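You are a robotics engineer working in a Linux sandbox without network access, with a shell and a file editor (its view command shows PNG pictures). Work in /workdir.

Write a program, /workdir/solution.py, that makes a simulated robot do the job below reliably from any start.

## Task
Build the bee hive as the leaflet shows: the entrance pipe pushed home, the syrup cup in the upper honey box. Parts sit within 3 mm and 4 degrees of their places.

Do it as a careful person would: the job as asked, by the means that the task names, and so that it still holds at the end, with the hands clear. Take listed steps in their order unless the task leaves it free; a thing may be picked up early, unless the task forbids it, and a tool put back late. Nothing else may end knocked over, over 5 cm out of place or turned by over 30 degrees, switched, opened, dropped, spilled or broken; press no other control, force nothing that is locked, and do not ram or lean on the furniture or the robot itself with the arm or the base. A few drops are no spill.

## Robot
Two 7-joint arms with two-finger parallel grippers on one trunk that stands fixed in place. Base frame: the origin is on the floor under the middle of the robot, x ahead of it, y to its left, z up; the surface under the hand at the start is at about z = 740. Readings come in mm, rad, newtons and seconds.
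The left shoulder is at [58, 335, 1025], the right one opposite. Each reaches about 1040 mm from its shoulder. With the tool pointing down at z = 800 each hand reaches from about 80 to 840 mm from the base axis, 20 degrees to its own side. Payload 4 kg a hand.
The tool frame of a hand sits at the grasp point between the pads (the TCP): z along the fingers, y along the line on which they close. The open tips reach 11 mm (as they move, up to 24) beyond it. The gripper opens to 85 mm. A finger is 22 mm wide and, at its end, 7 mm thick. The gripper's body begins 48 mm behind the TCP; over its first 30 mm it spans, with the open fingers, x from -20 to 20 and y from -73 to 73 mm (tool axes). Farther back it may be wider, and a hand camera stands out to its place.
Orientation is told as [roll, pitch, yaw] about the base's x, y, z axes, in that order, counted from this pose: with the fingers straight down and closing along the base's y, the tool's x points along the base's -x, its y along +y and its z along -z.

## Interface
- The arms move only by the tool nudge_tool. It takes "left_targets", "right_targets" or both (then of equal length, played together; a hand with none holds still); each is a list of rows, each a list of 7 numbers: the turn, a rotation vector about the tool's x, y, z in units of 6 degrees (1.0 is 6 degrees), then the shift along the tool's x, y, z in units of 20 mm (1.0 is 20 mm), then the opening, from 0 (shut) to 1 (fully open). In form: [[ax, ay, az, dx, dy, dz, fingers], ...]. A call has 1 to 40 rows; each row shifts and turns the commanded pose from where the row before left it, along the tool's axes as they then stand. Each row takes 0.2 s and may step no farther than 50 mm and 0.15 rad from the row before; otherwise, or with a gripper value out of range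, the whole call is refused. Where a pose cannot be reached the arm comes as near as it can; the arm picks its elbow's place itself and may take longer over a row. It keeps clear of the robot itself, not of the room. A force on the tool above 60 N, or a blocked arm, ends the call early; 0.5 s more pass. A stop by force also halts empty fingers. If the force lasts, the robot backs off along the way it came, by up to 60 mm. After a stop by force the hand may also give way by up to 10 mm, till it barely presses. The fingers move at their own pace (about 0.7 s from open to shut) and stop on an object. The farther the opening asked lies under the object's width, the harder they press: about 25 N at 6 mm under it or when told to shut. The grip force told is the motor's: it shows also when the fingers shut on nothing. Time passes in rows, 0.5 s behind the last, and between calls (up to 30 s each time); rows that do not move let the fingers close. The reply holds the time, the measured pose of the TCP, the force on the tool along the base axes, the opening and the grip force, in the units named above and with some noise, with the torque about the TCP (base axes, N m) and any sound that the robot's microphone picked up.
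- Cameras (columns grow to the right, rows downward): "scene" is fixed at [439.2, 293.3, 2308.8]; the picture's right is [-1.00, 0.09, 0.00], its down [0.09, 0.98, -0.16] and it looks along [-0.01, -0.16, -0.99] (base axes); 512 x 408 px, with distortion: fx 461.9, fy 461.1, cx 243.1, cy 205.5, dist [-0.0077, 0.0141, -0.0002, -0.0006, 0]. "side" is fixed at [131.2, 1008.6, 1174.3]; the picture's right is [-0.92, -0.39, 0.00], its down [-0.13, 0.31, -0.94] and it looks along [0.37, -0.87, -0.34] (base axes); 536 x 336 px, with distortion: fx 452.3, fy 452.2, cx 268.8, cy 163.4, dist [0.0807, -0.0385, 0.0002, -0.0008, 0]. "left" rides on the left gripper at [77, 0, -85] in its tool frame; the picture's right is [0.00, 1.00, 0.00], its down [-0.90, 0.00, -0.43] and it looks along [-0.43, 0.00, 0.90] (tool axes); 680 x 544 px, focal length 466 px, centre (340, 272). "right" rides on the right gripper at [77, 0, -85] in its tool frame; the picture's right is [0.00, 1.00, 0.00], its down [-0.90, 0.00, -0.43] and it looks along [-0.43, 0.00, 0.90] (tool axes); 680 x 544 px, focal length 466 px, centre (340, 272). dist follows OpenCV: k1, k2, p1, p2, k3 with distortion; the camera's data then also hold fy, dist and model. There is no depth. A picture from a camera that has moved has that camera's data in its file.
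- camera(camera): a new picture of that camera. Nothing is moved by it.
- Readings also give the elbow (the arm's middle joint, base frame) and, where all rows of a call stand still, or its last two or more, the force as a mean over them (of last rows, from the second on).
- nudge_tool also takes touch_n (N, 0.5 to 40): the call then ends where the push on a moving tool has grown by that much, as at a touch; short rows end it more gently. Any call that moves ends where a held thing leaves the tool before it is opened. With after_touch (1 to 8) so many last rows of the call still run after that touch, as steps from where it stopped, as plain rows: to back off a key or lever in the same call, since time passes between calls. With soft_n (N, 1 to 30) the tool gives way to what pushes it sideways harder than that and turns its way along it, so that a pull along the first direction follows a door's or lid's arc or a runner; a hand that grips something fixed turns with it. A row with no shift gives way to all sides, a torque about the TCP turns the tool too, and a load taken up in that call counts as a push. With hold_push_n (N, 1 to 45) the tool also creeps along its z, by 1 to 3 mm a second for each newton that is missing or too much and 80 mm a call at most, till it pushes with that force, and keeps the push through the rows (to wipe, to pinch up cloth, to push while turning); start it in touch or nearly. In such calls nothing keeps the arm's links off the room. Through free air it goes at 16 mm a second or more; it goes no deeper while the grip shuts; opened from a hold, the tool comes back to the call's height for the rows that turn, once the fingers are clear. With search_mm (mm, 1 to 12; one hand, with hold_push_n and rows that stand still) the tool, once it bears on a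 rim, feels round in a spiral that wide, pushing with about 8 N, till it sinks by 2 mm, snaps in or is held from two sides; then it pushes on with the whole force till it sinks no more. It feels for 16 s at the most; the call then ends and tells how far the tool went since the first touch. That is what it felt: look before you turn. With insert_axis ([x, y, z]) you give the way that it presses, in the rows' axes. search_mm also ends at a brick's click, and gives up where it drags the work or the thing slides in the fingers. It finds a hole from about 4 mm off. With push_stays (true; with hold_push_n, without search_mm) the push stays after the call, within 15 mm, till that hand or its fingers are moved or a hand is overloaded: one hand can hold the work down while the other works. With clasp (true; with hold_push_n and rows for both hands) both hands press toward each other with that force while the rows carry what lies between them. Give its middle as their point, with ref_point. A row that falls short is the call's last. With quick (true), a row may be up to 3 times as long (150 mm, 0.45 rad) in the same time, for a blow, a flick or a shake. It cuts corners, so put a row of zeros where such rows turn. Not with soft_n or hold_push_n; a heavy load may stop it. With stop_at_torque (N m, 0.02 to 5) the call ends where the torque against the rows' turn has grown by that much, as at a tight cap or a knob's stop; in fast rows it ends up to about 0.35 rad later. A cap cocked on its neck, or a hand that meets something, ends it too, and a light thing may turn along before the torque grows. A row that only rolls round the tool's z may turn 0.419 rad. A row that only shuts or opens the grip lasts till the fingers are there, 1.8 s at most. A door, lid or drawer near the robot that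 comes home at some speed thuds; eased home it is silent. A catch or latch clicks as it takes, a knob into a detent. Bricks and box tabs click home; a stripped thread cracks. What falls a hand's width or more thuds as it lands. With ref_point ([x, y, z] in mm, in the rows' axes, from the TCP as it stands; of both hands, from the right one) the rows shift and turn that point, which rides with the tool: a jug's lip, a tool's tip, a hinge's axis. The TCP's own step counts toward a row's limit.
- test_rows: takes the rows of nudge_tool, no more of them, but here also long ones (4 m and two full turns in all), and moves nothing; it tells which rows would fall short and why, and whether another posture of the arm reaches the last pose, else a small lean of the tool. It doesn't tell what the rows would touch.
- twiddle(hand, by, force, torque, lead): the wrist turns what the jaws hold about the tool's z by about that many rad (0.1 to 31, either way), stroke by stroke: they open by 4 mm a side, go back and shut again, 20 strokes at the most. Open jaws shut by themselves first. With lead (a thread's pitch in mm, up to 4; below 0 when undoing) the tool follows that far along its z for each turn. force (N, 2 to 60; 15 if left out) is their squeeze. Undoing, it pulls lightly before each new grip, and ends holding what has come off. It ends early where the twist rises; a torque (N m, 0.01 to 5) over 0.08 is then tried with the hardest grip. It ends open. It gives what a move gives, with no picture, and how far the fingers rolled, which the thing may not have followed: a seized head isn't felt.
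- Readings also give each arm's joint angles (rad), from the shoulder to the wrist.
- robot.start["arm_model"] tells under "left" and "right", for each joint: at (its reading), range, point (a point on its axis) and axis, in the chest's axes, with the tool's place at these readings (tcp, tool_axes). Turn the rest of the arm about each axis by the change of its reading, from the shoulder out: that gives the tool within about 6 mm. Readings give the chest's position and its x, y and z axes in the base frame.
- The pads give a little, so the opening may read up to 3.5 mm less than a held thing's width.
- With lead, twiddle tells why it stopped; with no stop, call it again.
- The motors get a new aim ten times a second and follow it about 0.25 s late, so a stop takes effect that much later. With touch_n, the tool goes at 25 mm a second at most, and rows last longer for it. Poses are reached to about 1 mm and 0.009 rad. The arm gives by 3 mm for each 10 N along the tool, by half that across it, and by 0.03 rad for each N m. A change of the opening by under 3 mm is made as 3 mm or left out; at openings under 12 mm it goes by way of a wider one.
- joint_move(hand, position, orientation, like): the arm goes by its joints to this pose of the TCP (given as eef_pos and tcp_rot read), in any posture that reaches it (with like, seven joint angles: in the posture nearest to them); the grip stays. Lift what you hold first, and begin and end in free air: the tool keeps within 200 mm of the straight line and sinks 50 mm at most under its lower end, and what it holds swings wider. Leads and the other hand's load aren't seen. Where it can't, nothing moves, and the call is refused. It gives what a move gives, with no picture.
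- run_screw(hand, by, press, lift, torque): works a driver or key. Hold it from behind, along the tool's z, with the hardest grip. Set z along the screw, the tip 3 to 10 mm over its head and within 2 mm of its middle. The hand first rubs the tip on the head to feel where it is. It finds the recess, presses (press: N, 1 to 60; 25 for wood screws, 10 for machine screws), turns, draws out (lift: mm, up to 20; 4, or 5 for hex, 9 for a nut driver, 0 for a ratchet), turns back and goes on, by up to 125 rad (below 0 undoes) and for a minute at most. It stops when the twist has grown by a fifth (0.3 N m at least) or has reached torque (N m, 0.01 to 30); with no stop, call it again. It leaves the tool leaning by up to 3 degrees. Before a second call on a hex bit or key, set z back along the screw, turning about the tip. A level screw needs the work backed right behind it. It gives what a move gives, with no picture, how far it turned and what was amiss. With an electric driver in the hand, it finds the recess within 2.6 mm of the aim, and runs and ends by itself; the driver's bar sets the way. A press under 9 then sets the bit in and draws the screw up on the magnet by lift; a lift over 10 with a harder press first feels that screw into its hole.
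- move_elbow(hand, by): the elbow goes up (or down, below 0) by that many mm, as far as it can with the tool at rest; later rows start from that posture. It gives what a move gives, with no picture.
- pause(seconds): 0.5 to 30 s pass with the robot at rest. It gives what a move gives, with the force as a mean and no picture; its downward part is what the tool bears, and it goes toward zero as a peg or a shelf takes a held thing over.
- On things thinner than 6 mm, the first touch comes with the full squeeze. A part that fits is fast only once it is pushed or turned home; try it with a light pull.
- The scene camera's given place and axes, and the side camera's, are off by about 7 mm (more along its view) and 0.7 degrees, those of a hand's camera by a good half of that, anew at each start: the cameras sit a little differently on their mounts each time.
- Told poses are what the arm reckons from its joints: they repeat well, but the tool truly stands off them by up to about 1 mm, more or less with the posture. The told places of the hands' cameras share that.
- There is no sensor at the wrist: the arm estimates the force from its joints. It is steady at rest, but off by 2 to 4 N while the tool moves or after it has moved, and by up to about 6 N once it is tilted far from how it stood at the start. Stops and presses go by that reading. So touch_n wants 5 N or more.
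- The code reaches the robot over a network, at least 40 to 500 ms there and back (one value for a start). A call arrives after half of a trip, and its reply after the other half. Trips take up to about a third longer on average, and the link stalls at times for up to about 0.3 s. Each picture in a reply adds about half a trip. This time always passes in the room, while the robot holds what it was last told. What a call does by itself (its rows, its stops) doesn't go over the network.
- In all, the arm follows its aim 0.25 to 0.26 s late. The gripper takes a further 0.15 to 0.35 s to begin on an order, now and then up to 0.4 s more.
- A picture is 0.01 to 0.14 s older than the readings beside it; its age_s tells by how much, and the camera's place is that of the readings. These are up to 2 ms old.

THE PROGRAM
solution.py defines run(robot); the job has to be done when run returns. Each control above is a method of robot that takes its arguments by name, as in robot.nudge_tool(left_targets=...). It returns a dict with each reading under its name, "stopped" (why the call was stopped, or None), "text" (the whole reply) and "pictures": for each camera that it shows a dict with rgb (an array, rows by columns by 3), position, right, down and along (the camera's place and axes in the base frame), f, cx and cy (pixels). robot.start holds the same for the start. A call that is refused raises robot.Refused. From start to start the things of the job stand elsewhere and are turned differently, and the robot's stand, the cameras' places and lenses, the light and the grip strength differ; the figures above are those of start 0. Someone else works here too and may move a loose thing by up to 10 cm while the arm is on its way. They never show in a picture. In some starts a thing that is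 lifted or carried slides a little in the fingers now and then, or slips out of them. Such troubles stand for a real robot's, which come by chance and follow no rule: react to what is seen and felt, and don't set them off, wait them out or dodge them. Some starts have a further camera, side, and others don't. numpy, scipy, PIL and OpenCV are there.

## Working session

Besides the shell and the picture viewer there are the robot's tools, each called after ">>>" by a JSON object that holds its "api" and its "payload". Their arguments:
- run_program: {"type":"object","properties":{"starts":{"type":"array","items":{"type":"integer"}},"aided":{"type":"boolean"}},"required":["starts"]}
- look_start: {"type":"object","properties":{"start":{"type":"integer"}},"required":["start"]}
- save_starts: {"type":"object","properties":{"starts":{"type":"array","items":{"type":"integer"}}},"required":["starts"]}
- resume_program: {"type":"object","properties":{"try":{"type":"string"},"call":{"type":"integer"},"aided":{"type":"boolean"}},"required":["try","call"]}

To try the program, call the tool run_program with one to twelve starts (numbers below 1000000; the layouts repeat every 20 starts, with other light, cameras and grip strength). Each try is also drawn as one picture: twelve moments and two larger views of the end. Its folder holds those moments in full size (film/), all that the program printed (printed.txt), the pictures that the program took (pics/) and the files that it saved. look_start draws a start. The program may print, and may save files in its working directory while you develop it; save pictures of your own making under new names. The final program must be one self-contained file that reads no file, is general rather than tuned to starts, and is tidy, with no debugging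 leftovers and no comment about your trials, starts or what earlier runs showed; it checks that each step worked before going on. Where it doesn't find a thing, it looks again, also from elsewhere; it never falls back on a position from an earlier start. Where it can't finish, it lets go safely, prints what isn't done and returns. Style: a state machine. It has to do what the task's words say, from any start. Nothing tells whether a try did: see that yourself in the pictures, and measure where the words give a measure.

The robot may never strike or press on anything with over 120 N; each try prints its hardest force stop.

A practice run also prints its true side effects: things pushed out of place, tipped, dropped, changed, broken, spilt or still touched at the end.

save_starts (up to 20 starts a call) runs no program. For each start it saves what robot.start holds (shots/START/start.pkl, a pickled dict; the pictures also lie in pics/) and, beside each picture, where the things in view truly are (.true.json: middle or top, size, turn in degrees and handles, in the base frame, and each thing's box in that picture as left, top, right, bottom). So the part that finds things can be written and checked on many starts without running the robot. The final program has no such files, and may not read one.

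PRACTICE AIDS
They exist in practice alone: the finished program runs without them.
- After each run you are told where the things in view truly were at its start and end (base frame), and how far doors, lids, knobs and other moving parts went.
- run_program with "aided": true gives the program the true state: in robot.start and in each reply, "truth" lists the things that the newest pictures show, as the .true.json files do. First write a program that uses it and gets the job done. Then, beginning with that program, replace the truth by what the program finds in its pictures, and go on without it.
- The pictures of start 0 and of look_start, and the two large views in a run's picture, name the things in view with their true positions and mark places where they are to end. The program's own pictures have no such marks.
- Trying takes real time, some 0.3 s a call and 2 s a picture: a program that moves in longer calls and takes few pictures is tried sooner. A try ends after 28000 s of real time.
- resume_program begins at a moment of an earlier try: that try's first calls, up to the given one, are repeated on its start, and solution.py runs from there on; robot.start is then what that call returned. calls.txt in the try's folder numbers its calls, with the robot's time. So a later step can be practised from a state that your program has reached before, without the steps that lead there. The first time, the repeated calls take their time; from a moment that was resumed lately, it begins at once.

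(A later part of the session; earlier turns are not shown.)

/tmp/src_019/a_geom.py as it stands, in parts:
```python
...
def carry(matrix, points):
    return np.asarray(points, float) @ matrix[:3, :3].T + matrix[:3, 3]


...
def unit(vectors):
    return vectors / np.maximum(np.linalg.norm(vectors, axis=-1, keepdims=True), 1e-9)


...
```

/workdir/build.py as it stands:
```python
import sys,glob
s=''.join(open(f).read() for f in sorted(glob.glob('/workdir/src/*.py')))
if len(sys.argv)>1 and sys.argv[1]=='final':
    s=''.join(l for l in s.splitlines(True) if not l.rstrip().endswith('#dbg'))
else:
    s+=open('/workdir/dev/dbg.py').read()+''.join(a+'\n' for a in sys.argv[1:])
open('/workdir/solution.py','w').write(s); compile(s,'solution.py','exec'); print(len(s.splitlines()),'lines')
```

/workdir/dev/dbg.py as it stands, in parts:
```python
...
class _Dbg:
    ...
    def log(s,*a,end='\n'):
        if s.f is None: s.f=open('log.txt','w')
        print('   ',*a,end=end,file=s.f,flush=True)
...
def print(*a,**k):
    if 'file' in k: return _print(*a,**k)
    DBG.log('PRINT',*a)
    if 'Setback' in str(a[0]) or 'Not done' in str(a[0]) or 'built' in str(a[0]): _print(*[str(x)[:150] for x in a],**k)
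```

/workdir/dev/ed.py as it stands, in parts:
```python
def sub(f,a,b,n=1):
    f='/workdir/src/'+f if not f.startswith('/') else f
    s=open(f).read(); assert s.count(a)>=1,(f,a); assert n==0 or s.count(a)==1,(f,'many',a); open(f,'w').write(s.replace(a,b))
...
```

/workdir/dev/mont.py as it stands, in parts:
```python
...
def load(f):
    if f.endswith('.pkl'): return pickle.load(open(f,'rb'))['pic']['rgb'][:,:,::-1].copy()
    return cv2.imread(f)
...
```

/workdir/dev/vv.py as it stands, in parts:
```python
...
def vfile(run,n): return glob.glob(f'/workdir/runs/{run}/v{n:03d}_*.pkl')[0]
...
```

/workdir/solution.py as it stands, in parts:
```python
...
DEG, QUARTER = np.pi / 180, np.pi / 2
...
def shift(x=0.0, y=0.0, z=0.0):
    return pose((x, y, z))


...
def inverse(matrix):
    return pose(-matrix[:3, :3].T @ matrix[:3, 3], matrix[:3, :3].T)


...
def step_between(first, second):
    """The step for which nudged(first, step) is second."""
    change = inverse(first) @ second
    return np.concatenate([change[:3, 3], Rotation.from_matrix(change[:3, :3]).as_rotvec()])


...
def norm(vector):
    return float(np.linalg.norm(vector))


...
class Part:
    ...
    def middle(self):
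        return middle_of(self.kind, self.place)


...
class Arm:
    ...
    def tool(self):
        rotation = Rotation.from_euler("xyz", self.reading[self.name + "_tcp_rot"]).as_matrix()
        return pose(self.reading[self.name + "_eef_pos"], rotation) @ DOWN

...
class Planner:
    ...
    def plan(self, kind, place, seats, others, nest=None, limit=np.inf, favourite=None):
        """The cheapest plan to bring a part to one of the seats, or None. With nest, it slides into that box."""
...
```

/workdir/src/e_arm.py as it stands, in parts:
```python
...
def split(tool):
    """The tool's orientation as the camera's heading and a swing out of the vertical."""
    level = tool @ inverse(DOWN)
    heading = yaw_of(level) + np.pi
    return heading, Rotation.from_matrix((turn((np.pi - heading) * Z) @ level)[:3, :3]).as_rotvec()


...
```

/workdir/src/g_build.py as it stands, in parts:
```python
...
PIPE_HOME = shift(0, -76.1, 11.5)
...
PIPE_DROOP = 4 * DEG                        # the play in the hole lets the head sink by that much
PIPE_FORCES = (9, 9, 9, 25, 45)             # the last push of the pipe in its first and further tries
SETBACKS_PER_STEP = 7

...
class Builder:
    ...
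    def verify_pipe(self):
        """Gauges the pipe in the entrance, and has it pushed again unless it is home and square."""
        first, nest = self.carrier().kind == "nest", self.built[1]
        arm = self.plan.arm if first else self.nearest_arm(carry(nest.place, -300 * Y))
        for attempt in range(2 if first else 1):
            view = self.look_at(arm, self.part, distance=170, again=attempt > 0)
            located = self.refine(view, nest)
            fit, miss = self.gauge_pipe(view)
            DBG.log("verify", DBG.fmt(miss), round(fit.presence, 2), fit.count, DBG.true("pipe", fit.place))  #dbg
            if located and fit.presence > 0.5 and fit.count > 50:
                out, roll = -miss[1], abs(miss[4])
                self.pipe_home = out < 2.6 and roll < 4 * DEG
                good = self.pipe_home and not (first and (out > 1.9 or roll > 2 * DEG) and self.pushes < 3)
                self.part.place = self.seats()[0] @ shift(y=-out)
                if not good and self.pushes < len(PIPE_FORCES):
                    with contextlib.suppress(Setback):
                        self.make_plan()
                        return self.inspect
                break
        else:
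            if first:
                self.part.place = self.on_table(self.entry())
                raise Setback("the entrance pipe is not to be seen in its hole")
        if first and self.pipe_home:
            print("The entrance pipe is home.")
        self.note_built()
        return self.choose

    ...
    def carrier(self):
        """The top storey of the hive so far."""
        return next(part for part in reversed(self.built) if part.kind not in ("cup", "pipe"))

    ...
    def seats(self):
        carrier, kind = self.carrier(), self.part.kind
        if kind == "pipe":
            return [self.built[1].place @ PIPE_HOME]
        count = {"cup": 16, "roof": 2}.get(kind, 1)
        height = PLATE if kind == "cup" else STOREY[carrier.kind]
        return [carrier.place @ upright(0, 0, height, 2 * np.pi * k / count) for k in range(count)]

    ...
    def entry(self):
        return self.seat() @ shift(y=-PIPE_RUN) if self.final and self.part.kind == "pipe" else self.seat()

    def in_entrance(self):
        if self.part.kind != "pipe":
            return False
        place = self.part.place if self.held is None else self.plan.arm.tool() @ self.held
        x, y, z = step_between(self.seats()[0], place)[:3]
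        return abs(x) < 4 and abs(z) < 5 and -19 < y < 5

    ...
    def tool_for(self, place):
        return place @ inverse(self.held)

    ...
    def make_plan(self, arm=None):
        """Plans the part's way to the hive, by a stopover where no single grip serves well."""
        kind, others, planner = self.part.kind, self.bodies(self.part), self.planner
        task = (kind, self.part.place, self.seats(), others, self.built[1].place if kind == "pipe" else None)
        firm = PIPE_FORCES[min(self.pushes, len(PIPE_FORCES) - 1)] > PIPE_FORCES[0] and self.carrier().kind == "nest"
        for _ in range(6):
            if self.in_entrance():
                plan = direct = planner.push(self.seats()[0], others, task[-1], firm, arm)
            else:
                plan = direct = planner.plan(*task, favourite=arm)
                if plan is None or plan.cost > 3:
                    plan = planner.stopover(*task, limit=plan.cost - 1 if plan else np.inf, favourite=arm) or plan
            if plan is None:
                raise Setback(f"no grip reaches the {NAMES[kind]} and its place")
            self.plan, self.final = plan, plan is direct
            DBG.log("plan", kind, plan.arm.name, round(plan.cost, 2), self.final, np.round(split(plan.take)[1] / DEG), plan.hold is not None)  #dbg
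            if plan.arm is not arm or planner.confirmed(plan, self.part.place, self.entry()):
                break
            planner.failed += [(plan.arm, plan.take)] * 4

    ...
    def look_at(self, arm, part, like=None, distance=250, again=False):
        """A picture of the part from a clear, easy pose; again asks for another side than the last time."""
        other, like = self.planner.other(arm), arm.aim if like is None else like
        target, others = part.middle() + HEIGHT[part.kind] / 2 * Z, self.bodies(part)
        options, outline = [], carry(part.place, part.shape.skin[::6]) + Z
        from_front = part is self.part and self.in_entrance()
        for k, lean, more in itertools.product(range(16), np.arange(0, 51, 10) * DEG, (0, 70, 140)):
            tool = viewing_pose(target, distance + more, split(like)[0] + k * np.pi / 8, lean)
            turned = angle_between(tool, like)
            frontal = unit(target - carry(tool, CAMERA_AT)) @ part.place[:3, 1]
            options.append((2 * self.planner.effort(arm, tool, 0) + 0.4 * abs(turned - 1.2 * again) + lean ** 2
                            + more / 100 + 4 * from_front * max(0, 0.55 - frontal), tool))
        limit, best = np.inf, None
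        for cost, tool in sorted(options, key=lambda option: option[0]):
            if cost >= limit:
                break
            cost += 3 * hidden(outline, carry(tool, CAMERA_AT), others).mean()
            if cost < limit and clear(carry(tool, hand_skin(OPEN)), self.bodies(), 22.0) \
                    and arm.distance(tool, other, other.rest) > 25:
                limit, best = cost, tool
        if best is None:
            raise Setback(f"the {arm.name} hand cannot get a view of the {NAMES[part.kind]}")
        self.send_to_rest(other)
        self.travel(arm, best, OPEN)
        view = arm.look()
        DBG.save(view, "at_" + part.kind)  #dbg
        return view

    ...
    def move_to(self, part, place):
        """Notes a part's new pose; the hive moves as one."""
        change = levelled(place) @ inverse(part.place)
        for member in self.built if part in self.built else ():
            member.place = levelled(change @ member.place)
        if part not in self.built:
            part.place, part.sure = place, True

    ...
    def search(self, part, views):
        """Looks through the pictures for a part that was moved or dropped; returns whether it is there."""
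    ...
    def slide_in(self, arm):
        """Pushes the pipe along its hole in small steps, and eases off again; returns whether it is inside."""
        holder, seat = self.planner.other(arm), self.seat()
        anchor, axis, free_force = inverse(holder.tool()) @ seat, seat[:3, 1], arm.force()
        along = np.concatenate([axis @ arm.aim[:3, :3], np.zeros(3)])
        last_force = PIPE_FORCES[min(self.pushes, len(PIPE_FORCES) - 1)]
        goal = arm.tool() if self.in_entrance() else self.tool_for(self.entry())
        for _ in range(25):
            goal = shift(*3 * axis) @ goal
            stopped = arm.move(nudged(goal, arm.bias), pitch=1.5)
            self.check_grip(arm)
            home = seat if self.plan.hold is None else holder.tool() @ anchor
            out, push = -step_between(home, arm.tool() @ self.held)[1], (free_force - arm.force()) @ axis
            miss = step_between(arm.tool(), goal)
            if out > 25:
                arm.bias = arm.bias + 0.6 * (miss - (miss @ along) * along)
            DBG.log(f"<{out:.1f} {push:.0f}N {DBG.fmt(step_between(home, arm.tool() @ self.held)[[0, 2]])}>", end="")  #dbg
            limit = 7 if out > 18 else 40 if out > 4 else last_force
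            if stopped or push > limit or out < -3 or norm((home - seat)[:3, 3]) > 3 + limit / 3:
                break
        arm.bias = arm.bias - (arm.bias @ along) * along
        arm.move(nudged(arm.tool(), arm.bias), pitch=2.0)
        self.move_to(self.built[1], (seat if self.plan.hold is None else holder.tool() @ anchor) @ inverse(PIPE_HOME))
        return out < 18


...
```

```bash
cd /workdir && ls runs/024_start1 runs/024_start1/* | head -80; cat runs/024_start1/log.txt | cut -c1-260 | tail -120
```

```text
runs/024_start1/calls.txt
runs/024_start1/film.png
runs/024_start1/log.txt
runs/024_start1/printed.txt
runs/024_start1/solution.py
runs/024_start1/v001_sweep.pkl
runs/024_start1/v002_sweep.pkl
runs/024_start1/v003_sweep.pkl
runs/024_start1/v004_sweep.pkl
runs/024_start1/v005_sweep.pkl
runs/024_start1/v006_sweep.pkl
runs/024_start1/v007_sweep.pkl
runs/024_start1/v008_sweep.pkl
runs/024_start1/v009_sweep.pkl
runs/024_start1/v010_sweep.pkl
runs/024_start1/v011_sweep.pkl
runs/024_start1/v012_sweep.pkl
runs/024_start1/v013_sweep.pkl
runs/024_start1/v014_sweep.pkl
runs/024_start1/v015_at_floor.pkl
runs/024_start1/v016_at_nest.pkl
runs/024_start1/v017_over_nest.pkl
runs/024_start1/v018_held_nest.pkl
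runs/024_start1/v019_held_nest.pkl
runs/024_start1/v020_at_nest.pkl
runs/024_start1/v021_at_pipe.pkl
runs/024_start1/v022_over_pipe.pkl
runs/024_start1/v023_held_pipe.pkl
runs/024_start1/v024_held_pipe.pkl
runs/024_start1/v025_at_pipe.pkl
runs/024_start1/v026_at_nest.pkl
runs/024_start1/v027_at_pipe.pkl
runs/024_start1/v028_over_pipe.pkl
runs/024_start1/v029_held_pipe.pkl
runs/024_start1/v030_over_nest.pkl
runs/024_start1/v031_held_pipe.pkl
runs/024_start1/v032_held_pipe.pkl
runs/024_start1/v033_at_pipe.pkl
runs/024_start1/v034_over_pipe.pkl
runs/024_start1/v035_at_pipe.pkl
runs/024_start1/v036_over_pipe.pkl
runs/024_start1/v037_at_pipe.pkl
runs/024_start1/v038_over_pipe.pkl
runs/024_start1/v039_over_nest.pkl
runs/024_start1/v040_at_pipe.pkl
runs/024_start1/v041_over_pipe.pkl
runs/024_start1/v042_over_nest.pkl
runs/024_start1/v043_at_pipe.pkl

runs/024_start1:
calls.txt
film
film.png
log.txt
pics
printed.txt
solution.py
v001_sweep.pkl
v002_sweep.pkl
v003_sweep.pkl
v004_sweep.pkl
v005_sweep.pkl
v006_sweep.pkl
v007_sweep.pkl
v008_sweep.pkl
v009_sweep.pkl
v010_sweep.pkl
v011_sweep.pkl
v012_sweep.pkl
v013_sweep.pkl
v014_sweep.pkl
v015_at_floor.pkl
v016_at_nest.pkl
v017_over_nest.pkl
v018_held_nest.pkl
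v019_held_nest.pkl
v020_at_nest.pkl
v021_at_pipe.pkl
v022_over_pipe.pkl
v023_held_pipe.pkl
    fit pipe [0.1 -0.1 0.2 0.0 0.0 -0.3] sup 0.82 p 0.82 n 103 true-est [0.5 0.1 -1.3] yaw 0.5 tilt 0
    gap 24.0 F [-1.  0. -1.] [-0.3 0.4 -0.6 0.1 0.1 0.2]
    pic 29 held_pipe left call=101
    inhand pipe [0.2 -0.4 -0.4 -0.1 -1.7 0.0] sup 0.71 n 82 true-est [-0.4 0.1 -1.7] yaw -0.4 tilt 0
    
== bring pipe t=227.0 call=101 cpu=46
    
== brace pipe t=231.3 call=102 cpu=46
    pic 30 over_nest right call=104
    fit nest [-0.5 -0.9 0.3 0.1 0.1 0.1] sup 0.78 p 0.78 n 194 true-est [-0.2 0.5 -1.2] yaw -0.5 tilt 0
    gap 18.1 F [-2. -1.  2.] [0.2 0.3 -0.4 0.1 -0.0 0.0]
    
== push_home pipe t=246.0 call=110 cpu=46
    pic 31 held_pipe left call=111
    inhand pipe [-0.6 -0.5 -0.4 -0.1 2.6 -0.1] sup 0.71 n 79 true-est [-0.1 -0.4 -3.3] yaw -0.6 tilt 2
    fit nest [0.0 0.0 0.0 0.0 0.0 0.0] sup 0.00 p 0.00 n 0 true-est [-0.2 0.6 -1.2] yaw 0.5 tilt 0
    pic 32 held_pipe left call=114
    inhand pipe [0.2 0.6 -0.1 -0.0 -0.6 -0.2] sup 0.60 n 98 true-est [0.1 -0.2 -1.5] yaw -0.7 tilt 1
    fit nest [0.6 0.6 0.0 0.0 0.0 0.2] sup 0.78 p 0.78 n 15 true-est [0.5 0.0 -1.2] yaw 0.3 tilt 0
    aligned [-0.0 -0.3 0.4 -0.3 -0.0 0.2] bias [-2.2 -0.8 2.8 0.3 -0.3 0.3]
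    <30.0 -1N [0.2 0.5]>    <27.4 -0N [-0.1 0.1]>    <25.3 2N [-0.6 0.2]>    <25.2 6N [-0.3 0.6]>    <25.2 9N [-0.1 1.4]>    aligned [0.6 -0.6 1.3 -0.2 0.1 0.2] bias [-2.2 -0.1 2.8 0.1 -0.2 0.3]
    <29.7 0N [-0.4 0.9]>    <27.0 -0N [-0.2 0.1]>    <23.7 -0N [-0.0 -0.5]>    <21.5 0N [-0.1 -0.3]>    <17.5 0N [0.1 0.1]>    <14.6 0N [-0.1 0.2]>    <11.8 1N [0.2 0.1]>    <8.4 1N [-0.1 -0.1]>    <5.9 1N [0.0 0.2]>    <2.5 1N [0.4 0.7]>    <0.4 2N [0.4 0.0]>
== release pipe t=291.3 call=143 cpu=47
    
== verify_pipe pipe t=294.6 call=145 cpu=47
    pic 33 at_pipe left call=149
    fit nest [-0.4 0.6 0.7 -0.1 0.1 0.1] sup 0.81 p 0.81 n 300 true-est [-0.2 -0.2 -1.0] yaw 0.2 tilt 0
    verify [0.1 -1.1 0.2 3.9 5.2 0.2] 0.82 88 true-est [0.4 1.1 -2.0] yaw -0.1 tilt 4
    plan pipe left 0.43 True [-0. 10.  0.] False
    
== inspect pipe t=303.2 call=149 cpu=47
    plan pipe left 0.43 True [-0. 10.  0.] False
    
== pick pipe t=303.2 call=149 cpu=47
    pic 34 over_pipe left call=151
    fit pipe [0.6 0.0 0.0 0.0 0.0 0.0] sup 0.79 p 0.79 n 84 true-est [0.5 0.5 -2.5] yaw 0.2 tilt 4
    gap 24.0 F [-1.  0.  0.] [0.3 -0.2 -0.3 0.0 0.3 -0.1]
    
== brace pipe t=314.2 call=156 cpu=48
    
== push_home pipe t=314.2 call=156 cpu=48
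    <-0.0 4N [1.3 0.5]>    <-2.8 4N [1.6 0.8]>    <-6.8 4N [1.8 0.6]>    
== release pipe t=320.4 call=161 cpu=48
    
== verify_pipe pipe t=324.5 call=164 cpu=48
    pic 35 at_pipe left call=167
    fit nest [1.0 6.5 0.2 -0.1 0.1 0.1] sup 0.83 p 0.83 n 298 true-est [0.3 -0.4 -1.2] yaw 0.1 tilt 0
    verify [-0.3 -1.1 0.3 3.6 5.1 0.6] 0.88 96 true-est [0.0 0.1 -2.4] yaw -0.5 tilt 4
    plan pipe left 0.35 True [-0. 10.  0.] False
    
== inspect pipe t=327.1 call=167 cpu=48
    plan pipe left 0.35 True [-0. 10.  0.] False
    
== pick pipe t=327.1 call=167 cpu=48
    pic 36 over_pipe left call=169
    fit pipe [0.0 0.0 0.0 0.0 0.0 0.0] sup 0.79 p 0.79 n 84 true-est [0.1 -0.2 -2.7] yaw 0.1 tilt 4
    gap 24.0 F [-1.  1. -1.] [0.3 -0.0 -0.3 0.2 0.2 -0.2]
    
== brace pipe t=337.5 call=174 cpu=48
    
== push_home pipe t=337.5 call=174 cpu=48
    <0.0 4N [-0.1 0.2]>    <-3.1 3N [0.2 0.1]>    
== release pipe t=343.0 call=178 cpu=48
    
== verify_pipe pipe t=347.9 call=181 cpu=48
    pic 37 at_pipe left call=184
    fit nest [-0.1 4.1 0.1 -0.1 0.1 -0.0] sup 0.82 p 0.82 n 297 true-est [0.4 0.2 -1.4] yaw 0.1 tilt 0
    verify [-1.0 -1.2 0.2 3.6 5.6 0.6] 0.81 88 true-est [-0.1 0.5 -2.5] yaw -0.4 tilt 4
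    plan pipe left 1.34 True [-0. 10.  0.] True
    
== inspect pipe t=350.4 call=184 cpu=49
    plan pipe left 1.34 True [-0. 10.  0.] True
    
== pick pipe t=350.4 call=184 cpu=49
    pic 38 over_pipe left call=186
    fit pipe [-0.6 0.1 0.0 0.0 0.0 0.0] sup 0.78 p 0.78 n 84 true-est [-0.0 0.1 -2.9] yaw 0.1 tilt 4
    gap 24.0 F [-1. -0. -1.] [0.4 0.3 -0.3 -0.0 -0.1 0.1]
    
== brace pipe t=360.8 call=191 cpu=49
    pic 39 over_nest right call=193
    fit nest [-0.4 -1.0 -0.3 0.1 0.1 -0.1] sup 0.80 p 0.80 n 180 true-est [-0.7 0.5 -1.1] yaw 0.3 tilt 0
    gap 18.1 F [-1. -1.  2.] [0.1 0.1 -0.7 -0.2 -0.2 0.1]
    
== push_home pipe t=376.1 call=199 cpu=50
    <0.2 3N [-0.0 0.6]>    <-0.0 6N [-0.2 0.5]>    <0.1 8N [-0.5 1.3]>    <0.4 10N [-0.5 1.7]>    <-0.3 11N [-0.3 2.6]>    <-0.5 14N [-0.5 3.2]>    <-0.8 18N [-1.0 3.1]>    <-0.5 19N [-0.5 4.0]>    
== release pipe t=395.0 call=212 cpu=50
    
== verify_pipe pipe t=398.3 call=214 cpu=50
    pic 40 at_pipe left call=218
    fit nest [-0.7 3.1 1.1 -0.1 0.1 -0.2] sup 0.83 p 0.83 n 297 true-est [0.6 0.5 -1.3] yaw -0.5 tilt 0
    verify [-0.2 -1.0 0.2 3.5 5.5 0.5] 0.86 88 true-est [0.4 0.3 -2.4] yaw 0.0 tilt 4
    plan pipe left 1.24 True [-0. 10.  0.] True
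    
== inspect pipe t=406.8 call=218 cpu=51
    plan pipe left 1.24 True [-0. 10.  0.] True
    
== pick pipe t=406.8 call=218 cpu=51
    pic 41 over_pipe left call=220
    fit pipe [0.2 -0.2 0.0 0.0 0.0 0.0] sup 0.83 p 0.83 n 84 true-est [0.2 -0.1 -2.8] yaw 0.5 tilt 4
    gap 24.0 F [-1.  0. -0.] [0.0 0.2 -0.3 -0.2 0.0 0.3]
    
== brace pipe t=417.8 call=225 cpu=51
    pic 42 over_nest right call=227
    fit nest [0.1 -0.5 -0.1 0.1 0.1 0.1] sup 0.81 p 0.81 n 185 true-est [-0.0 0.3 -1.2] yaw 0.4 tilt 0
    gap 18.1 F [-0. -2.  2.] [-0.1 0.1 -0.0 0.1 -0.3 -0.1]
    
== push_home pipe t=433.0 call=233 cpu=52
    <0.9 5N [-0.2 0.4]>    <1.0 7N [-0.2 0.9]>    <0.8 9N [-0.1 1.7]>    <0.7 11N [-0.2 1.9]>    <0.6 13N [0.2 1.5]>    <0.4 15N [-0.3 2.7]>    <0.1 17N [-0.2 3.2]>    <0.4 20N [-0.4 3.1]>    <0.3 21N [-0.3 3.8]>    <0.1 23N [-0.6 3.8]>    <-0.5 26N [-0.6 4.2]
== release pipe t=459.9 call=251 cpu=52
    
== verify_pipe pipe t=464.0 call=254 cpu=52
    pic 43 at_pipe left call=258
    fit nest [-0.6 6.9 1.2 -0.0 0.1 -0.6] sup 0.79 p 0.79 n 344 true-est [-0.4 0.3 -1.0] yaw 0.4 tilt 0
    verify [-0.6 -1.6 0.6 3.8 -11.4 -1.6] 0.89 103 true-est [0.1 0.2 -5.6] yaw 0.0 tilt 12
    built [('hive ', [605, 28, 757], 99, 0), ('nest ', [587, 26, 793], 99, 0), ('entra', [652, 35, 785], 97, 12)]
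    
== choose  t=472.7 call=258 cpu=53
    
== finish  t=472.7 call=258 cpu=53
    PRINT Not done: the entrance pipe is not quite home.
```

```bash
cd /workdir && cat dev/vv.py; cat src/b_shapes.py | sed -n 1,240p
```

```text
exec(open('/workdir/dev/vp.py').read())
import os
def loadv(f):
    p=pickle.load(open(f,'rb')); pic=dict(p['pic']); pic['rgb']=cv2.imdecode(np.frombuffer(pic['rgb'],np.uint8),1)
    v=View(pic,p['hand'],table_tint=p['tint']); v.camera=p['camera']; v.rgb=pic['rgb']; v.p=p; v.file=f
    v.tool=tool_of(p['read'],p['hand'])
    v.hiders=[(finger_shape(int(np.clip(round(p['read'][h+'_finger_gap']),0,85))),tool_of(p['read'],h)) for h in HANDS]
    v.things=[]
    for k,T,cur,built in p['things']:
        if cur and p['held'] is not None and 'held' in f: T=v.tool@p['held']
        v.things.append((k,T,cur,built))
    return v
def vfile(run,n): return glob.glob(f'/workdir/runs/{run}/v{n:03d}_*.pkl')[0]
def mont(ims,cols,out):
    h=max(i.shape[0] for i in ims); w=max(i.shape[1] for i in ims)
    ims=[cv2.copyMakeBorder(i,0,h-i.shape[0],0,w-i.shape[1],0) for i in ims]
    while len(ims)%cols: ims.append(ims[0]*0)
    cv2.imwrite(out,np.vstack([np.hstack(ims[r:r+cols]) for r in range(0,len(ims),cols)]))
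if __name__=='__main__' and len(sys.argv)>2 and sys.argv[0].endswith('vv.py'):
    ims=[]; run=sys.argv[1]
    over=not any(a=='raw' for a in sys.argv)
    for a in sys.argv[2:]:
        if a=='raw': continue
        if ':' in a: run,a=a.split(':')
        v=loadv(vfile(run,int(a))); B=[(SHAPES[k],T) for k,T,_,_ in v.things]
        im=draw(v,[(s,T,[b for b in B if b[1] is not T]) for s,T in B] if over else [],s=1,gain=1.3)
        cv2.putText(im,run[4:]+' '+os.path.basename(v.file)[:-4],(5,18),0,0.6,(0,255,0),1); ims.append(im)
    mont(ims,min(len(ims),2 if len(ims)<=4 else 3),'/tmp/m.png')
# ---------------------------------------------------------------- shapes

class Shape:
    """A rigid thing: convex solids that hide and collide, edges to be found, and coloured spots."""

    def __init__(self):
        self.solids, self.edge_rows, self.spots, self.colours = [], [], np.zeros((0, 6)), []

    def solid(self, corners):
        hull = ConvexHull(np.asarray(corners, float))
        planes = np.unique(np.round(hull.equations, 5), axis=0)
        self.solids.append((planes[:, :3], -planes[:, 3], hull.points[hull.vertices]))

    def block(self, xs, ys, zs):
        self.solid(list(itertools.product(xs, ys, zs)))

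    def rod(self, start, end, radius, sides=10):
        ring = circle(np.subtract(end, start), radius, sides)[0]
        self.solid(np.vstack([start + ring, end + ring]))

    def edge(self, start, end, radius=0.0, facing=(0, 0, 0), tag=PLAIN, pitch=4.0, margin=2.0, count=None):
        """A straight edge, or with a radius the outline of a rod or of a rounding that faces one way."""
        start, end = np.array(start, float), np.array(end, float)
        length, along = norm(end - start), unit(end - start)
        facing = unit(np.array(facing, float))
        for distance in np.linspace(margin, length - margin, count or max(2, int(length / pitch))):
            for side in ((radius, -radius) if radius else (0.0,)):
                self.edge_rows.append([*(start + distance * along), *along, side, *facing, tag])

    def loop(self, corners, **options):
        for start, end in zip(corners, np.roll(corners, -1, axis=0)):
            self.edge(start, end, **options)

    def round_edge(self, middle, axis, radius, count, tag=PLAIN):
        for offset, along in zip(*circle(axis, radius, count)):
            self.edge_rows.append([*(np.array(middle) + offset), *along, 0, 0, 0, 0, tag])

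    def rounded_block(self, xs, ys, zs, radius, pitch=4.0, frame=np.eye(4)):
        low, high = np.array([xs, ys, zs], float).T
        self.solid(carry(frame, list(itertools.product(*zip(low + 0.45 * radius, high - 0.45 * radius)))))
        for axis in range(3):
            for signs in itertools.product((-1, 1), repeat=2):
                facing = np.insert(np.array(signs, float), axis, 0)
                start = np.where(facing > 0, high - radius, low + radius)
                end = np.where(facing == 0, high - radius, start)
                self.edge(*carry(frame, [start, end]), radius, frame[:3, :3] @ facing, pitch=pitch, margin=1.0)

    def paint(self, colour, points, facing=(0, 0, 0)):
        self.spots = np.vstack([self.spots, np.hstack([points, np.tile(facing, (len(points), 1))])])
        self.colours += [colour] * len(points)

    def done(self, pitch=9.0):
        """Adds the skin: points along the solids' edges, by which clearances are judged."""
        self.edges = np.array(self.edge_rows).reshape(-1, 11)
        skin = []
        for normals, offsets, corners in self.solids:
            on_face = np.abs(corners @ normals.T - offsets) < 0.02
            for i, j in itertools.combinations(range(len(corners)), 2):
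                if (on_face[i] & on_face[j]).sum() >= 2:
                    skin += list(np.linspace(corners[i], corners[j], int(norm(corners[i] - corners[j]) / pitch) + 2))
        self.skin = np.unique(np.round(skin, 1), axis=0)
        self.radius = np.linalg.norm(self.skin, axis=1).max()
        return self


def circle(axis, radius, count):
    """Offsets and tangents of points round an axis."""
    axis = unit(np.array(axis, float))
    first = unit(np.cross(axis, X if abs(axis[0]) < 0.9 else Y))
    angles = (np.arange(count)[:, None] + 0.5) * 2 * np.pi / count
    offsets = np.cos(angles) * first + np.sin(angles) * np.cross(axis, first)
    return radius * offsets, np.cross(axis, offsets)


def square(half, z):
    return np.array([(-half, -half, z), (half, -half, z), (half, half, z), (-half, half, z)], float)


def grid(xs, ys, zs):
    return np.array(list(itertools.product(xs, ys, zs)), float)


def add_pegs(shape, top):
    for x in (-WALL, WALL):
        shape.rod((x, WALL, top), (x, WALL, top + PEG_HEIGHT - 2), 2.7, 6)
        shape.edge((x, WALL, top), (x, WALL, top + PEG_HEIGHT - 3), 3.0, tag=PEG, margin=1.5, count=3)
        shape.round_edge((x, WALL, top + PEG_HEIGHT), Z, 1.8, 6, tag=PEG)


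def floor_shape():
    shape, top = Shape(), HEIGHT["floor"]
    shape.rounded_block((-64.8, 64.8), (-100.2, 64.8), (0, top), 2.7)
    shape.edge_rows = [row for row in shape.edge_rows if row[9] >= 0]       # the lower edges are lost in shadow
    shape.paint("cedar", grid(np.linspace(-52, 52, 6), np.linspace(-88, 44, 7), [top]))
    add_pegs(shape, top)
    return shape.done()


def box_shape(kind, colour):
    shape, top = Shape(), HEIGHT[kind]
    for side in (-1, 1):
        shape.block((-HALF, HALF), (side * INNER, side * HALF), (0, top))
        shape.block((side * INNER, side * HALF), (-HALF, HALF), (0, top))
    for half, z in ((HALF, top), (INNER, top), (HALF, 0)):
        shape.loop(square(half, z))
    for corner in square(HALF, 0):
        shape.edge(corner, corner + top * Z)
    add_pegs(shape, top)
    for side in (turn(k * QUARTER * Z) for k in range(4)):
        shape.paint("cedar", carry(side, grid(np.linspace(-44, 44, 6), [WALL], [top])))
        shape.paint(colour, carry(side, grid((-50, -34, -18, 18, 34, 50), [HALF], (0.35 * top, 0.65 * top))),
                    carry(side, Y))
    if kind == "nest":
        shape.loop(square(INNER, 0))
        for y in (-HALF, -INNER):
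            shape.round_edge((0, y, ENTRANCE_Z), Y, 7.35, 12, tag=PEG)
    elif kind == "brood":
        shape.loop(square(INNER, PLATE))
        shape.loop(square(25.0, PLATE), tag=KEY)
    else:
        shape.block((-INNER, INNER), (-INNER, INNER), (0, PLATE))
        for radius in (17.8, 20.6):
            shape.round_edge((0, 0, RING_HEIGHT), Z, radius, 24, tag=KEY)
    return shape.done()


def cup_shape():
    shape, top = Shape(), HEIGHT["cup"]
    shape.rod((0, 0, 0), (0, 0, top), 16.8, 16)
    shape.edge((0, 0, 0), (0, 0, top), 17.0, count=6)
    for radius, z in ((17.0, top), (14.3, top), (17.0, 0)):
        shape.round_edge((0, 0, z), Z, radius, 32)
    for radius, z in ((15.6, top), (17.0, 8), (17.0, 16)):
        shape.paint("red", circle(Z, radius, 12)[0] + z * Z)
    return shape.done()


def cover_shape():
    shape = Shape()
    shape.block((-65, 65), (-65, 65), (0, PLATE))
    shape.loop(square(65.0, PLATE))
    for x in (-WALL, WALL):
        shape.round_edge((x, WALL, PLATE), Z, 3.7, 12, tag=PEG)
    shape.rod((0, 0, PLATE), (0, 0, 19.5), 10.4, 16)
    shape.edge((0, 0, PLATE), (0, 0, 18), 10.7, tag=KEY, count=4)
    shape.round_edge((0, 0, PLATE), Z, 10.7, 20, tag=KEY)
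    shape.paint("blue", circle(Z, 5, 12)[0] + 20 * Z)
    return shape.done()


def roof_shape():
    shape = Shape()
    shape.solid([(x, y, z) for y in (-65, 65) for x, z in ((-65, 0), (65, 0), (-65, 20), (65, 20), (0, 45))])
    for flip in (0, np.pi):
        slope = turn(flip * Z) @ shift(z=49.7) @ turn(18.9 * DEG * Y)
        shape.rounded_block((-0.5, 85), (-77.9, 77.9), (-5.8, 0), 0.6, frame=slope)
        shape.paint("red", carry(slope, grid((25, 50, 75), np.linspace(-66, 66, 6), [0])))
    shape.rounded_block((-9, 9), (-70, 70), (40, HEIGHT["roof"]), 2.4)
    return shape.done()


def pipe_shape():
    shape, middle = Shape(), HEIGHT["pipe"] / 2
    shape.rounded_block((-middle, middle), (-10.85, 10.85), (0, 2 * middle), 1.5, pitch=2.0)
    shape.rod((0, 10.85, middle), (0, PIPE_TIP - 1, middle), 6.7, 12)
    shape.edge((0, 10.85, middle), (0, PIPE_TIP - 3, middle), 6.95, tag=KEY, count=10)
    for y, radius, count in ((PIPE_TIP, 5.0, 12), (10.85, 6.95, 12), (-10.85, 4.0, 16)):
        shape.round_edge((0, y, middle), Y, radius, count, tag=KEY)
    for k in range(4):
        face = shift(z=middle) @ turn(k * QUARTER * Y)
        shape.paint("orange", carry(face, grid((-7, 0, 7), (-6, 0, 6), [middle])))
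    return shape.done()


def leaflet_shape():
    """A card that stands like a tent; its frame lies in the middle of its front foot."""
    shape = Shape()
    shape.solid([(x, y, z) for x in (-210, 210) for y, z in ((0, 0), (152, 265), (195, 0))])
    shape.loop([(-210, 0, 0), (210, 0, 0), (210, 152, 265), (-210, 152, 265)], pitch=8.0)
    return shape.done(pitch=40.0)


def finger_reach(gap):
    """How far the finger tips stand beyond the TCP."""
    return 57.15 * np.sqrt(1 - (gap / 114.3 - 0.096) ** 2) - 32.6


@functools.lru_cache(maxsize=None)
def finger_shape(gap):
    shape, tip, face = Shape(), finger_reach(gap), gap / 2
    for side in (-1, 1):
        shape.block((-11, 11), (side * face, side * (face + 7.5)), (tip - 38, tip))
        shape.solid([(x, side * y, z) for x in (-8.5, 8.5) for y, z in
                     ((face + 5, tip), (face + 12.5, tip), (face + 22, tip - 38), (face + 5, tip - 38))])
        shape.solid([(x, side * y, z) for x in (-20, 20) for y, z in
                     ((face + 5, tip - 37), (face + 34, tip - 37), (min(face + 62, 75), -60), (70, -90), (0, -90), (0, -60))])
    return shape.done(pitch=6.0)


def wrist_shape():
    """The gripper's housing, the hand camera and the last link."""
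    shape = Shape()
    shape.rod((0, 0, -78), (0, 0, -360), 55.0)
    shape.block((30, 105), (-45, 45), (-130, -62))
    return shape.done(pitch=14.0)


SHAPES = {"floor": floor_shape(), "nest": box_shape("nest", "teal"), "brood": box_shape("brood", "white"),
          "honey": box_shape("honey", "yellow"), "cup": cup_shape(), "cover": cover_shape(), "roof": roof_shape(),
          "pipe": pipe_shape(), "leaflet": leaflet_shape()}
WRIST = wrist_shape()


class Part:
    """A thing on the table, with where it is believed to be."""

    def __init__(self, kind, place):
        self.kind, self.shape, self.place, self.sure = kind, SHAPES[kind], place, True

    def middle(self):
        return middle_of(self.kind, self.place)


def middle_of(kind, place):
    return carry(place, (0, -17.7 if kind == "floor" else 0, HEIGHT[kind] / 2))


def bodies_of(parts):
    return [(part.shape, part.place) for part in parts]
```

```bash
cd /workdir && export OMP_NUM_THREADS=1; python3 dev/vv.py 024_start1 33 35 37 43 raw; ls -la /tmp/m.png
```

```text
-rw-r--r-- 1 agent agent 1909091 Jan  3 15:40 /tmp/m.png
```

View /tmp/m.png

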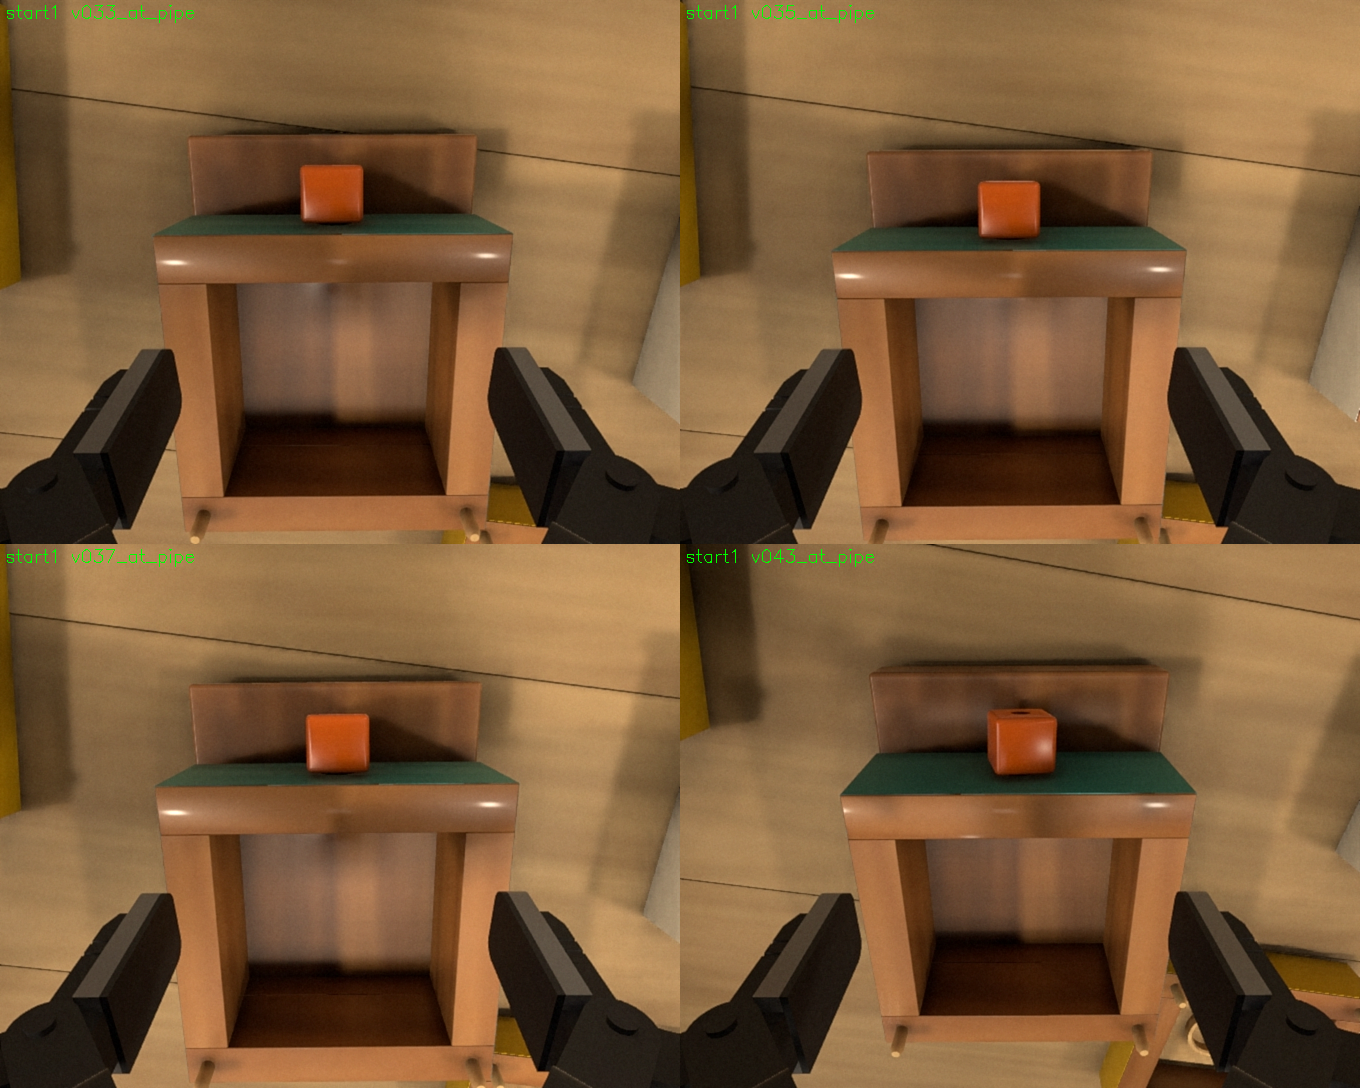

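```bash
cd /workdir && export OMP_NUM_THREADS=1; cat > dev/rollst.py <<'EOF'
import sys,re,glob
sys.argv=[sys.argv[0]]+sys.argv[1:]
exec(open('/workdir/dev/vv.py').read().split("if __name__")[0])
rows=[]
for d in sorted(sum([glob.glob('/workdir/runs/'+g) for g in sys.argv[1:]],[])):
    try: L=open(d+'/log.txt').read().split('\n')
    except: continue
    last=None
    for l in L:
        m=re.search(r'pic (\d+) (\w+)',l)
        if m: last=(int(m.group(1)),m.group(2))
        m=re.search(r'verify \[(.*?)\] ([\d.]+) (\d+) true-est.*tilt (\d+)',l)
        if m and last and last[1]=='at_pipe':
            try: p=pickle.load(open(vfile(d.split('/')[-1],last[0]),'rb'))
            except Exception as e: continue
            nest=[T for k,T,c,b in p['things'] if k=='nest'][0]
            cam=np.array(p['pic']['position']); tgt=carry(nest,(0,-76,23))
            fr=unit(tgt-cam)@nest[:3,1]; sd=unit(tgt-cam)@nest[:3,0]
            v=[float(x) for x in m.group(1).split()]
            rows.append((fr,sd,d.split('/')[-1],last[0],v,m.group(2),m.group(3),m.group(4)))
for r in sorted(rows): print('%.2f %5.2f'%r[:2],r[2],r[3],'out',-r[4][1],'droop',r[4][3],'roll',r[4][4],'yaw',r[4][5],'p',r[5],'n',r[6],'truth',r[7])
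EOF
python3 dev/rollst.py '01[5-9]_*' '02*'
```

```text
0.09 -0.00 024_start1 37 out 1.2 droop 3.6 roll 5.6 yaw 0.6 p 0.81 n 88 truth 4
0.09  0.00 024_start1 33 out 1.1 droop 3.9 roll 5.2 yaw 0.2 p 0.82 n 88 truth 4
0.09  0.00 024_start1 40 out 1.0 droop 3.5 roll 5.5 yaw 0.5 p 0.86 n 88 truth 4
0.10  0.00 024_start1 35 out 1.1 droop 3.6 roll 5.1 yaw 0.6 p 0.88 n 96 truth 4
0.23  0.11 019_start1 43 out -3.9 droop 3.7 roll -9.1 yaw -0.3 p 0.13 n 84 truth 20
0.23  0.10 019_start6 28 out 1.0 droop 3.7 roll 1.5 yaw 0.1 p 0.71 n 94 truth 4
0.23 -0.10 019_start7 44 out 2.7 droop 4.5 roll -11.2 yaw -0.2 p 0.84 n 104 truth 12
0.24 -0.10 019_start7 52 out 1.9 droop 3.6 roll -1.2 yaw -0.1 p 0.87 n 94 truth 4
0.25  0.10 019_start7 29 out 2.4 droop 3.7 roll 2.2 yaw 0.2 p 0.69 n 96 truth 4
0.25  0.02 019_start1 42 out -3.2 droop 4.1 roll 0.8 yaw 1.4 p 0.12 n 86 truth 20
0.25  0.01 024_start1 43 out 1.6 droop 3.8 roll -11.4 yaw -1.6 p 0.89 n 103 truth 12
0.25  0.00 019_start12 28 out 1.1 droop 4.1 roll 0.4 yaw -0.2 p 0.93 n 84 truth 4
0.25 -0.00 019_start11 39 out 1.0 droop 3.5 roll -2.3 yaw -0.9 p 0.86 n 103 truth 4
0.25  0.00 024_start15 28 out 1.4 droop 3.6 roll 0.3 yaw -0.2 p 0.93 n 84 truth 4
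0.25 -0.00 019_start9 36 out 1.0 droop 3.9 roll 0.1 yaw -0.1 p 0.88 n 84 truth 4
0.26  0.01 019_start10 36 out 1.1 droop 3.7 roll -0.1 yaw -0.0 p 0.91 n 84 truth 4
0.26 -0.00 019_start7 28 out 2.5 droop 3.7 roll 1.4 yaw -0.0 p 0.8 n 86 truth 4
0.26 -0.01 019_start7 36 out 2.9 droop 3.8 roll 3.7 yaw 0.5 p 0.87 n 94 truth 5
0.26  0.01 019_start5 28 out 1.3 droop 3.7 roll -0.6 yaw 0.1 p 0.89 n 84 truth 4
0.26  0.00 024_start7 28 out 1.3 droop 3.6 roll -0.7 yaw -0.1 p 0.83 n 85 truth 4
0.26 -0.01 019_start8 28 out 0.9 droop 3.7 roll 0.1 yaw -0.1 p 0.91 n 84 truth 4
0.26 -0.01 019_start3 33 out 1.5 droop 3.7 roll 0.4 yaw -0.3 p 0.86 n 84 truth 4
0.27  0.11 019_start7 37 out 2.9 droop 3.6 roll 3.3 yaw 0.3 p 0.74 n 104 truth 5
0.27  0.00 019_start13 28 out 1.1 droop 3.5 roll -0.5 yaw -0.4 p 0.89 n 85 truth 4
0.29 -0.01 019_start7 45 out 2.7 droop 4.2 roll -11.4 yaw -0.4 p 0.88 n 104 truth 12
0.36 -0.15 024_start14 28 out 1.1 droop 4.0 roll -0.5 yaw -0.1 p 0.85 n 103 truth 4
0.52 -0.00 019_start4 28 out 1.5 droop 3.4 roll -0.1 yaw -0.8 p 0.76 n 84 truth 4
```

```bash
cd /workdir && cat dev/ed.py && cat > /tmp/e1.py <<'EOF'
exec(open('/workdir/dev/ed.py').read())
g='src/g_build.py'
sub(g,'''PIPE_FORCES = (9, 9, 9, 25, 45)             # the last push of the pipe in its first and further tries
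''','''PIPE_PUSHES = 5
''')
sub(g,'''                out, roll = -miss[1], abs(miss[4])
                self.pipe_home = out < 2.6 and roll < 4 * DEG
                good = self.pipe_home and not (first and (out > 1.9 or roll > 2 * DEG) and self.pushes < 3)
                self.part.place = self.seats()[0] @ shift(y=-out)
                if not good and self.pushes < len(PIPE_FORCES):
''','''                frontal = unit(self.part.middle() - view.camera[:3, 3]) @ nest.place[:3, 1]
                out, roll = -miss[1], abs(miss[4]) - 0.5 * DEG / max(frontal, 0.08)     # roll shows badly from above
                self.pipe_home = out < 2.6 and roll < 2 * DEG
                good = self.pipe_home and not (first and (out > 1.9 or roll > DEG) and self.pushes < 3)
                self.part.place = self.seats()[0] @ shift(y=-out)
                if not good and self.pushes < PIPE_PUSHES:
''')
sub(g,'''        firm = PIPE_FORCES[min(self.pushes, len(PIPE_FORCES) - 1)] > PIPE_FORCES[0] and self.carrier().kind == "nest"
''','''        firm = self.carrier().kind == "nest" and step_between(self.part.place, self.seats()[0])[1] > 3
''')
sub(g,'''        last_force = PIPE_FORCES[min(self.pushes, len(PIPE_FORCES) - 1)]
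        goal = arm.tool() if self.in_entrance() else self.tool_for(self.entry())
        for _ in range(25):
            goal = shift(*3 * axis) @ goal
''','''        braced, begun = self.plan.hold is not None, self.in_entrance()
        goal = arm.tool() if begun else self.tool_for(self.entry())
        for _ in range(25):
            goal = shift(*(2 if begun else 3) * axis) @ goal
''')
sub(g,'''            home = seat if self.plan.hold is None else holder.tool() @ anchor
''','''            home = holder.tool() @ anchor if braced else seat
''')
sub(g,'''            limit = 7 if out > 18 else 40 if out > 4 else last_force
            if stopped or push > limit or out < -3 or norm((home - seat)[:3, 3]) > 3 + limit / 3:
''','''            limit = 7 if out > 18 else 40 if out > 4 else 20 if braced and begun else 9
            if stopped or push > limit or out < (-3 if braced else -1) or norm((home - seat)[:3, 3]) > 3 + limit / 3:
''')
sub(g,'''        self.move_to(self.built[1], (seat if self.plan.hold is None else holder.tool() @ anchor) @ inverse(PIPE_HOME))
''','''        self.move_to(self.built[1], (holder.tool() @ anchor if braced else seat) @ inverse(PIPE_HOME))
''')
sub(g,'''        for k, lean, more in itertools.product(range(16), np.arange(0, 51, 10) * DEG, (0, 70, 140)):
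''','''        for k, lean, more in itertools.product(range(16), np.arange(-20 * from_front, 51, 10) * DEG, (0, 70, 140)):
''')
EOF
python3 /tmp/e1.py && python3 build.py && grep -n "PIPE_FORCES" solution.py; grep -n "self.camera" src/c_fit.py | head -5
```

```text
def sub(f,a,b,n=1):
    f='/workdir/src/'+f if not f.startswith('/') else f
    s=open(f).read(); assert s.count(a)>=1,(f,a); assert n==0 or s.count(a)==1,(f,'many',a); open(f,'w').write(s.replace(a,b))
def cut(f,start,end,new):
    f='/workdir/src/'+f; s=open(f).read(); assert s.count(start)==1,(f,start,s.count(start)); i=s.index(start); j=s.index(end,i+1) if end else len(s); open(f,'w').write(s[:i]+new+s[j:])
19:        self.hand, self.camera, self.hiders = hand, nudged(self.told, mount), list(hiders)
44:        local = carry(inverse(self.camera), points)
51:        shown[shown] = ~hidden(points[shown], self.camera[:3, 3], list(bodies) + self.hiders)Traceback (most recent call last):
  File "/tmp/e1.py", line 3, in <module>
    sub(g,'''PIPE_FORCES = (9, 9, 9, 25, 45)             # the last push of the pipe in its first and further tries
    ~~~^^^^^^^^^^^^^^^^^^^^^^^^^^^^^^^^^^^^^^^^^^^^^^^^^^^^^^^^^^^^^^^^^^^^^^^^^^^^^^^^^^^^^^^^^^^^^^^^^^^^^^^^^^^^
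    ''','''PIPE_PUSHES = 5
    ^^^^^^^^^^^^^^^^^^^^^^
    ''')
    ^^^^
  File "<string>", line 3, in sub
FileNotFoundError: [Errno 2] No such file or directory: '/workdir/src/src/g_build.py'
```

```bash
cd /workdir && sed -i "s#^g='src/g_build.py'#g='g_build.py'#" /tmp/e1.py && python3 /tmp/e1.py && python3 build.py && grep -n "PIPE_FORCES" solution.py; python3 -c "import ast;ast.parse(open('solution.py').read())"
```

```text
1831 lines
```

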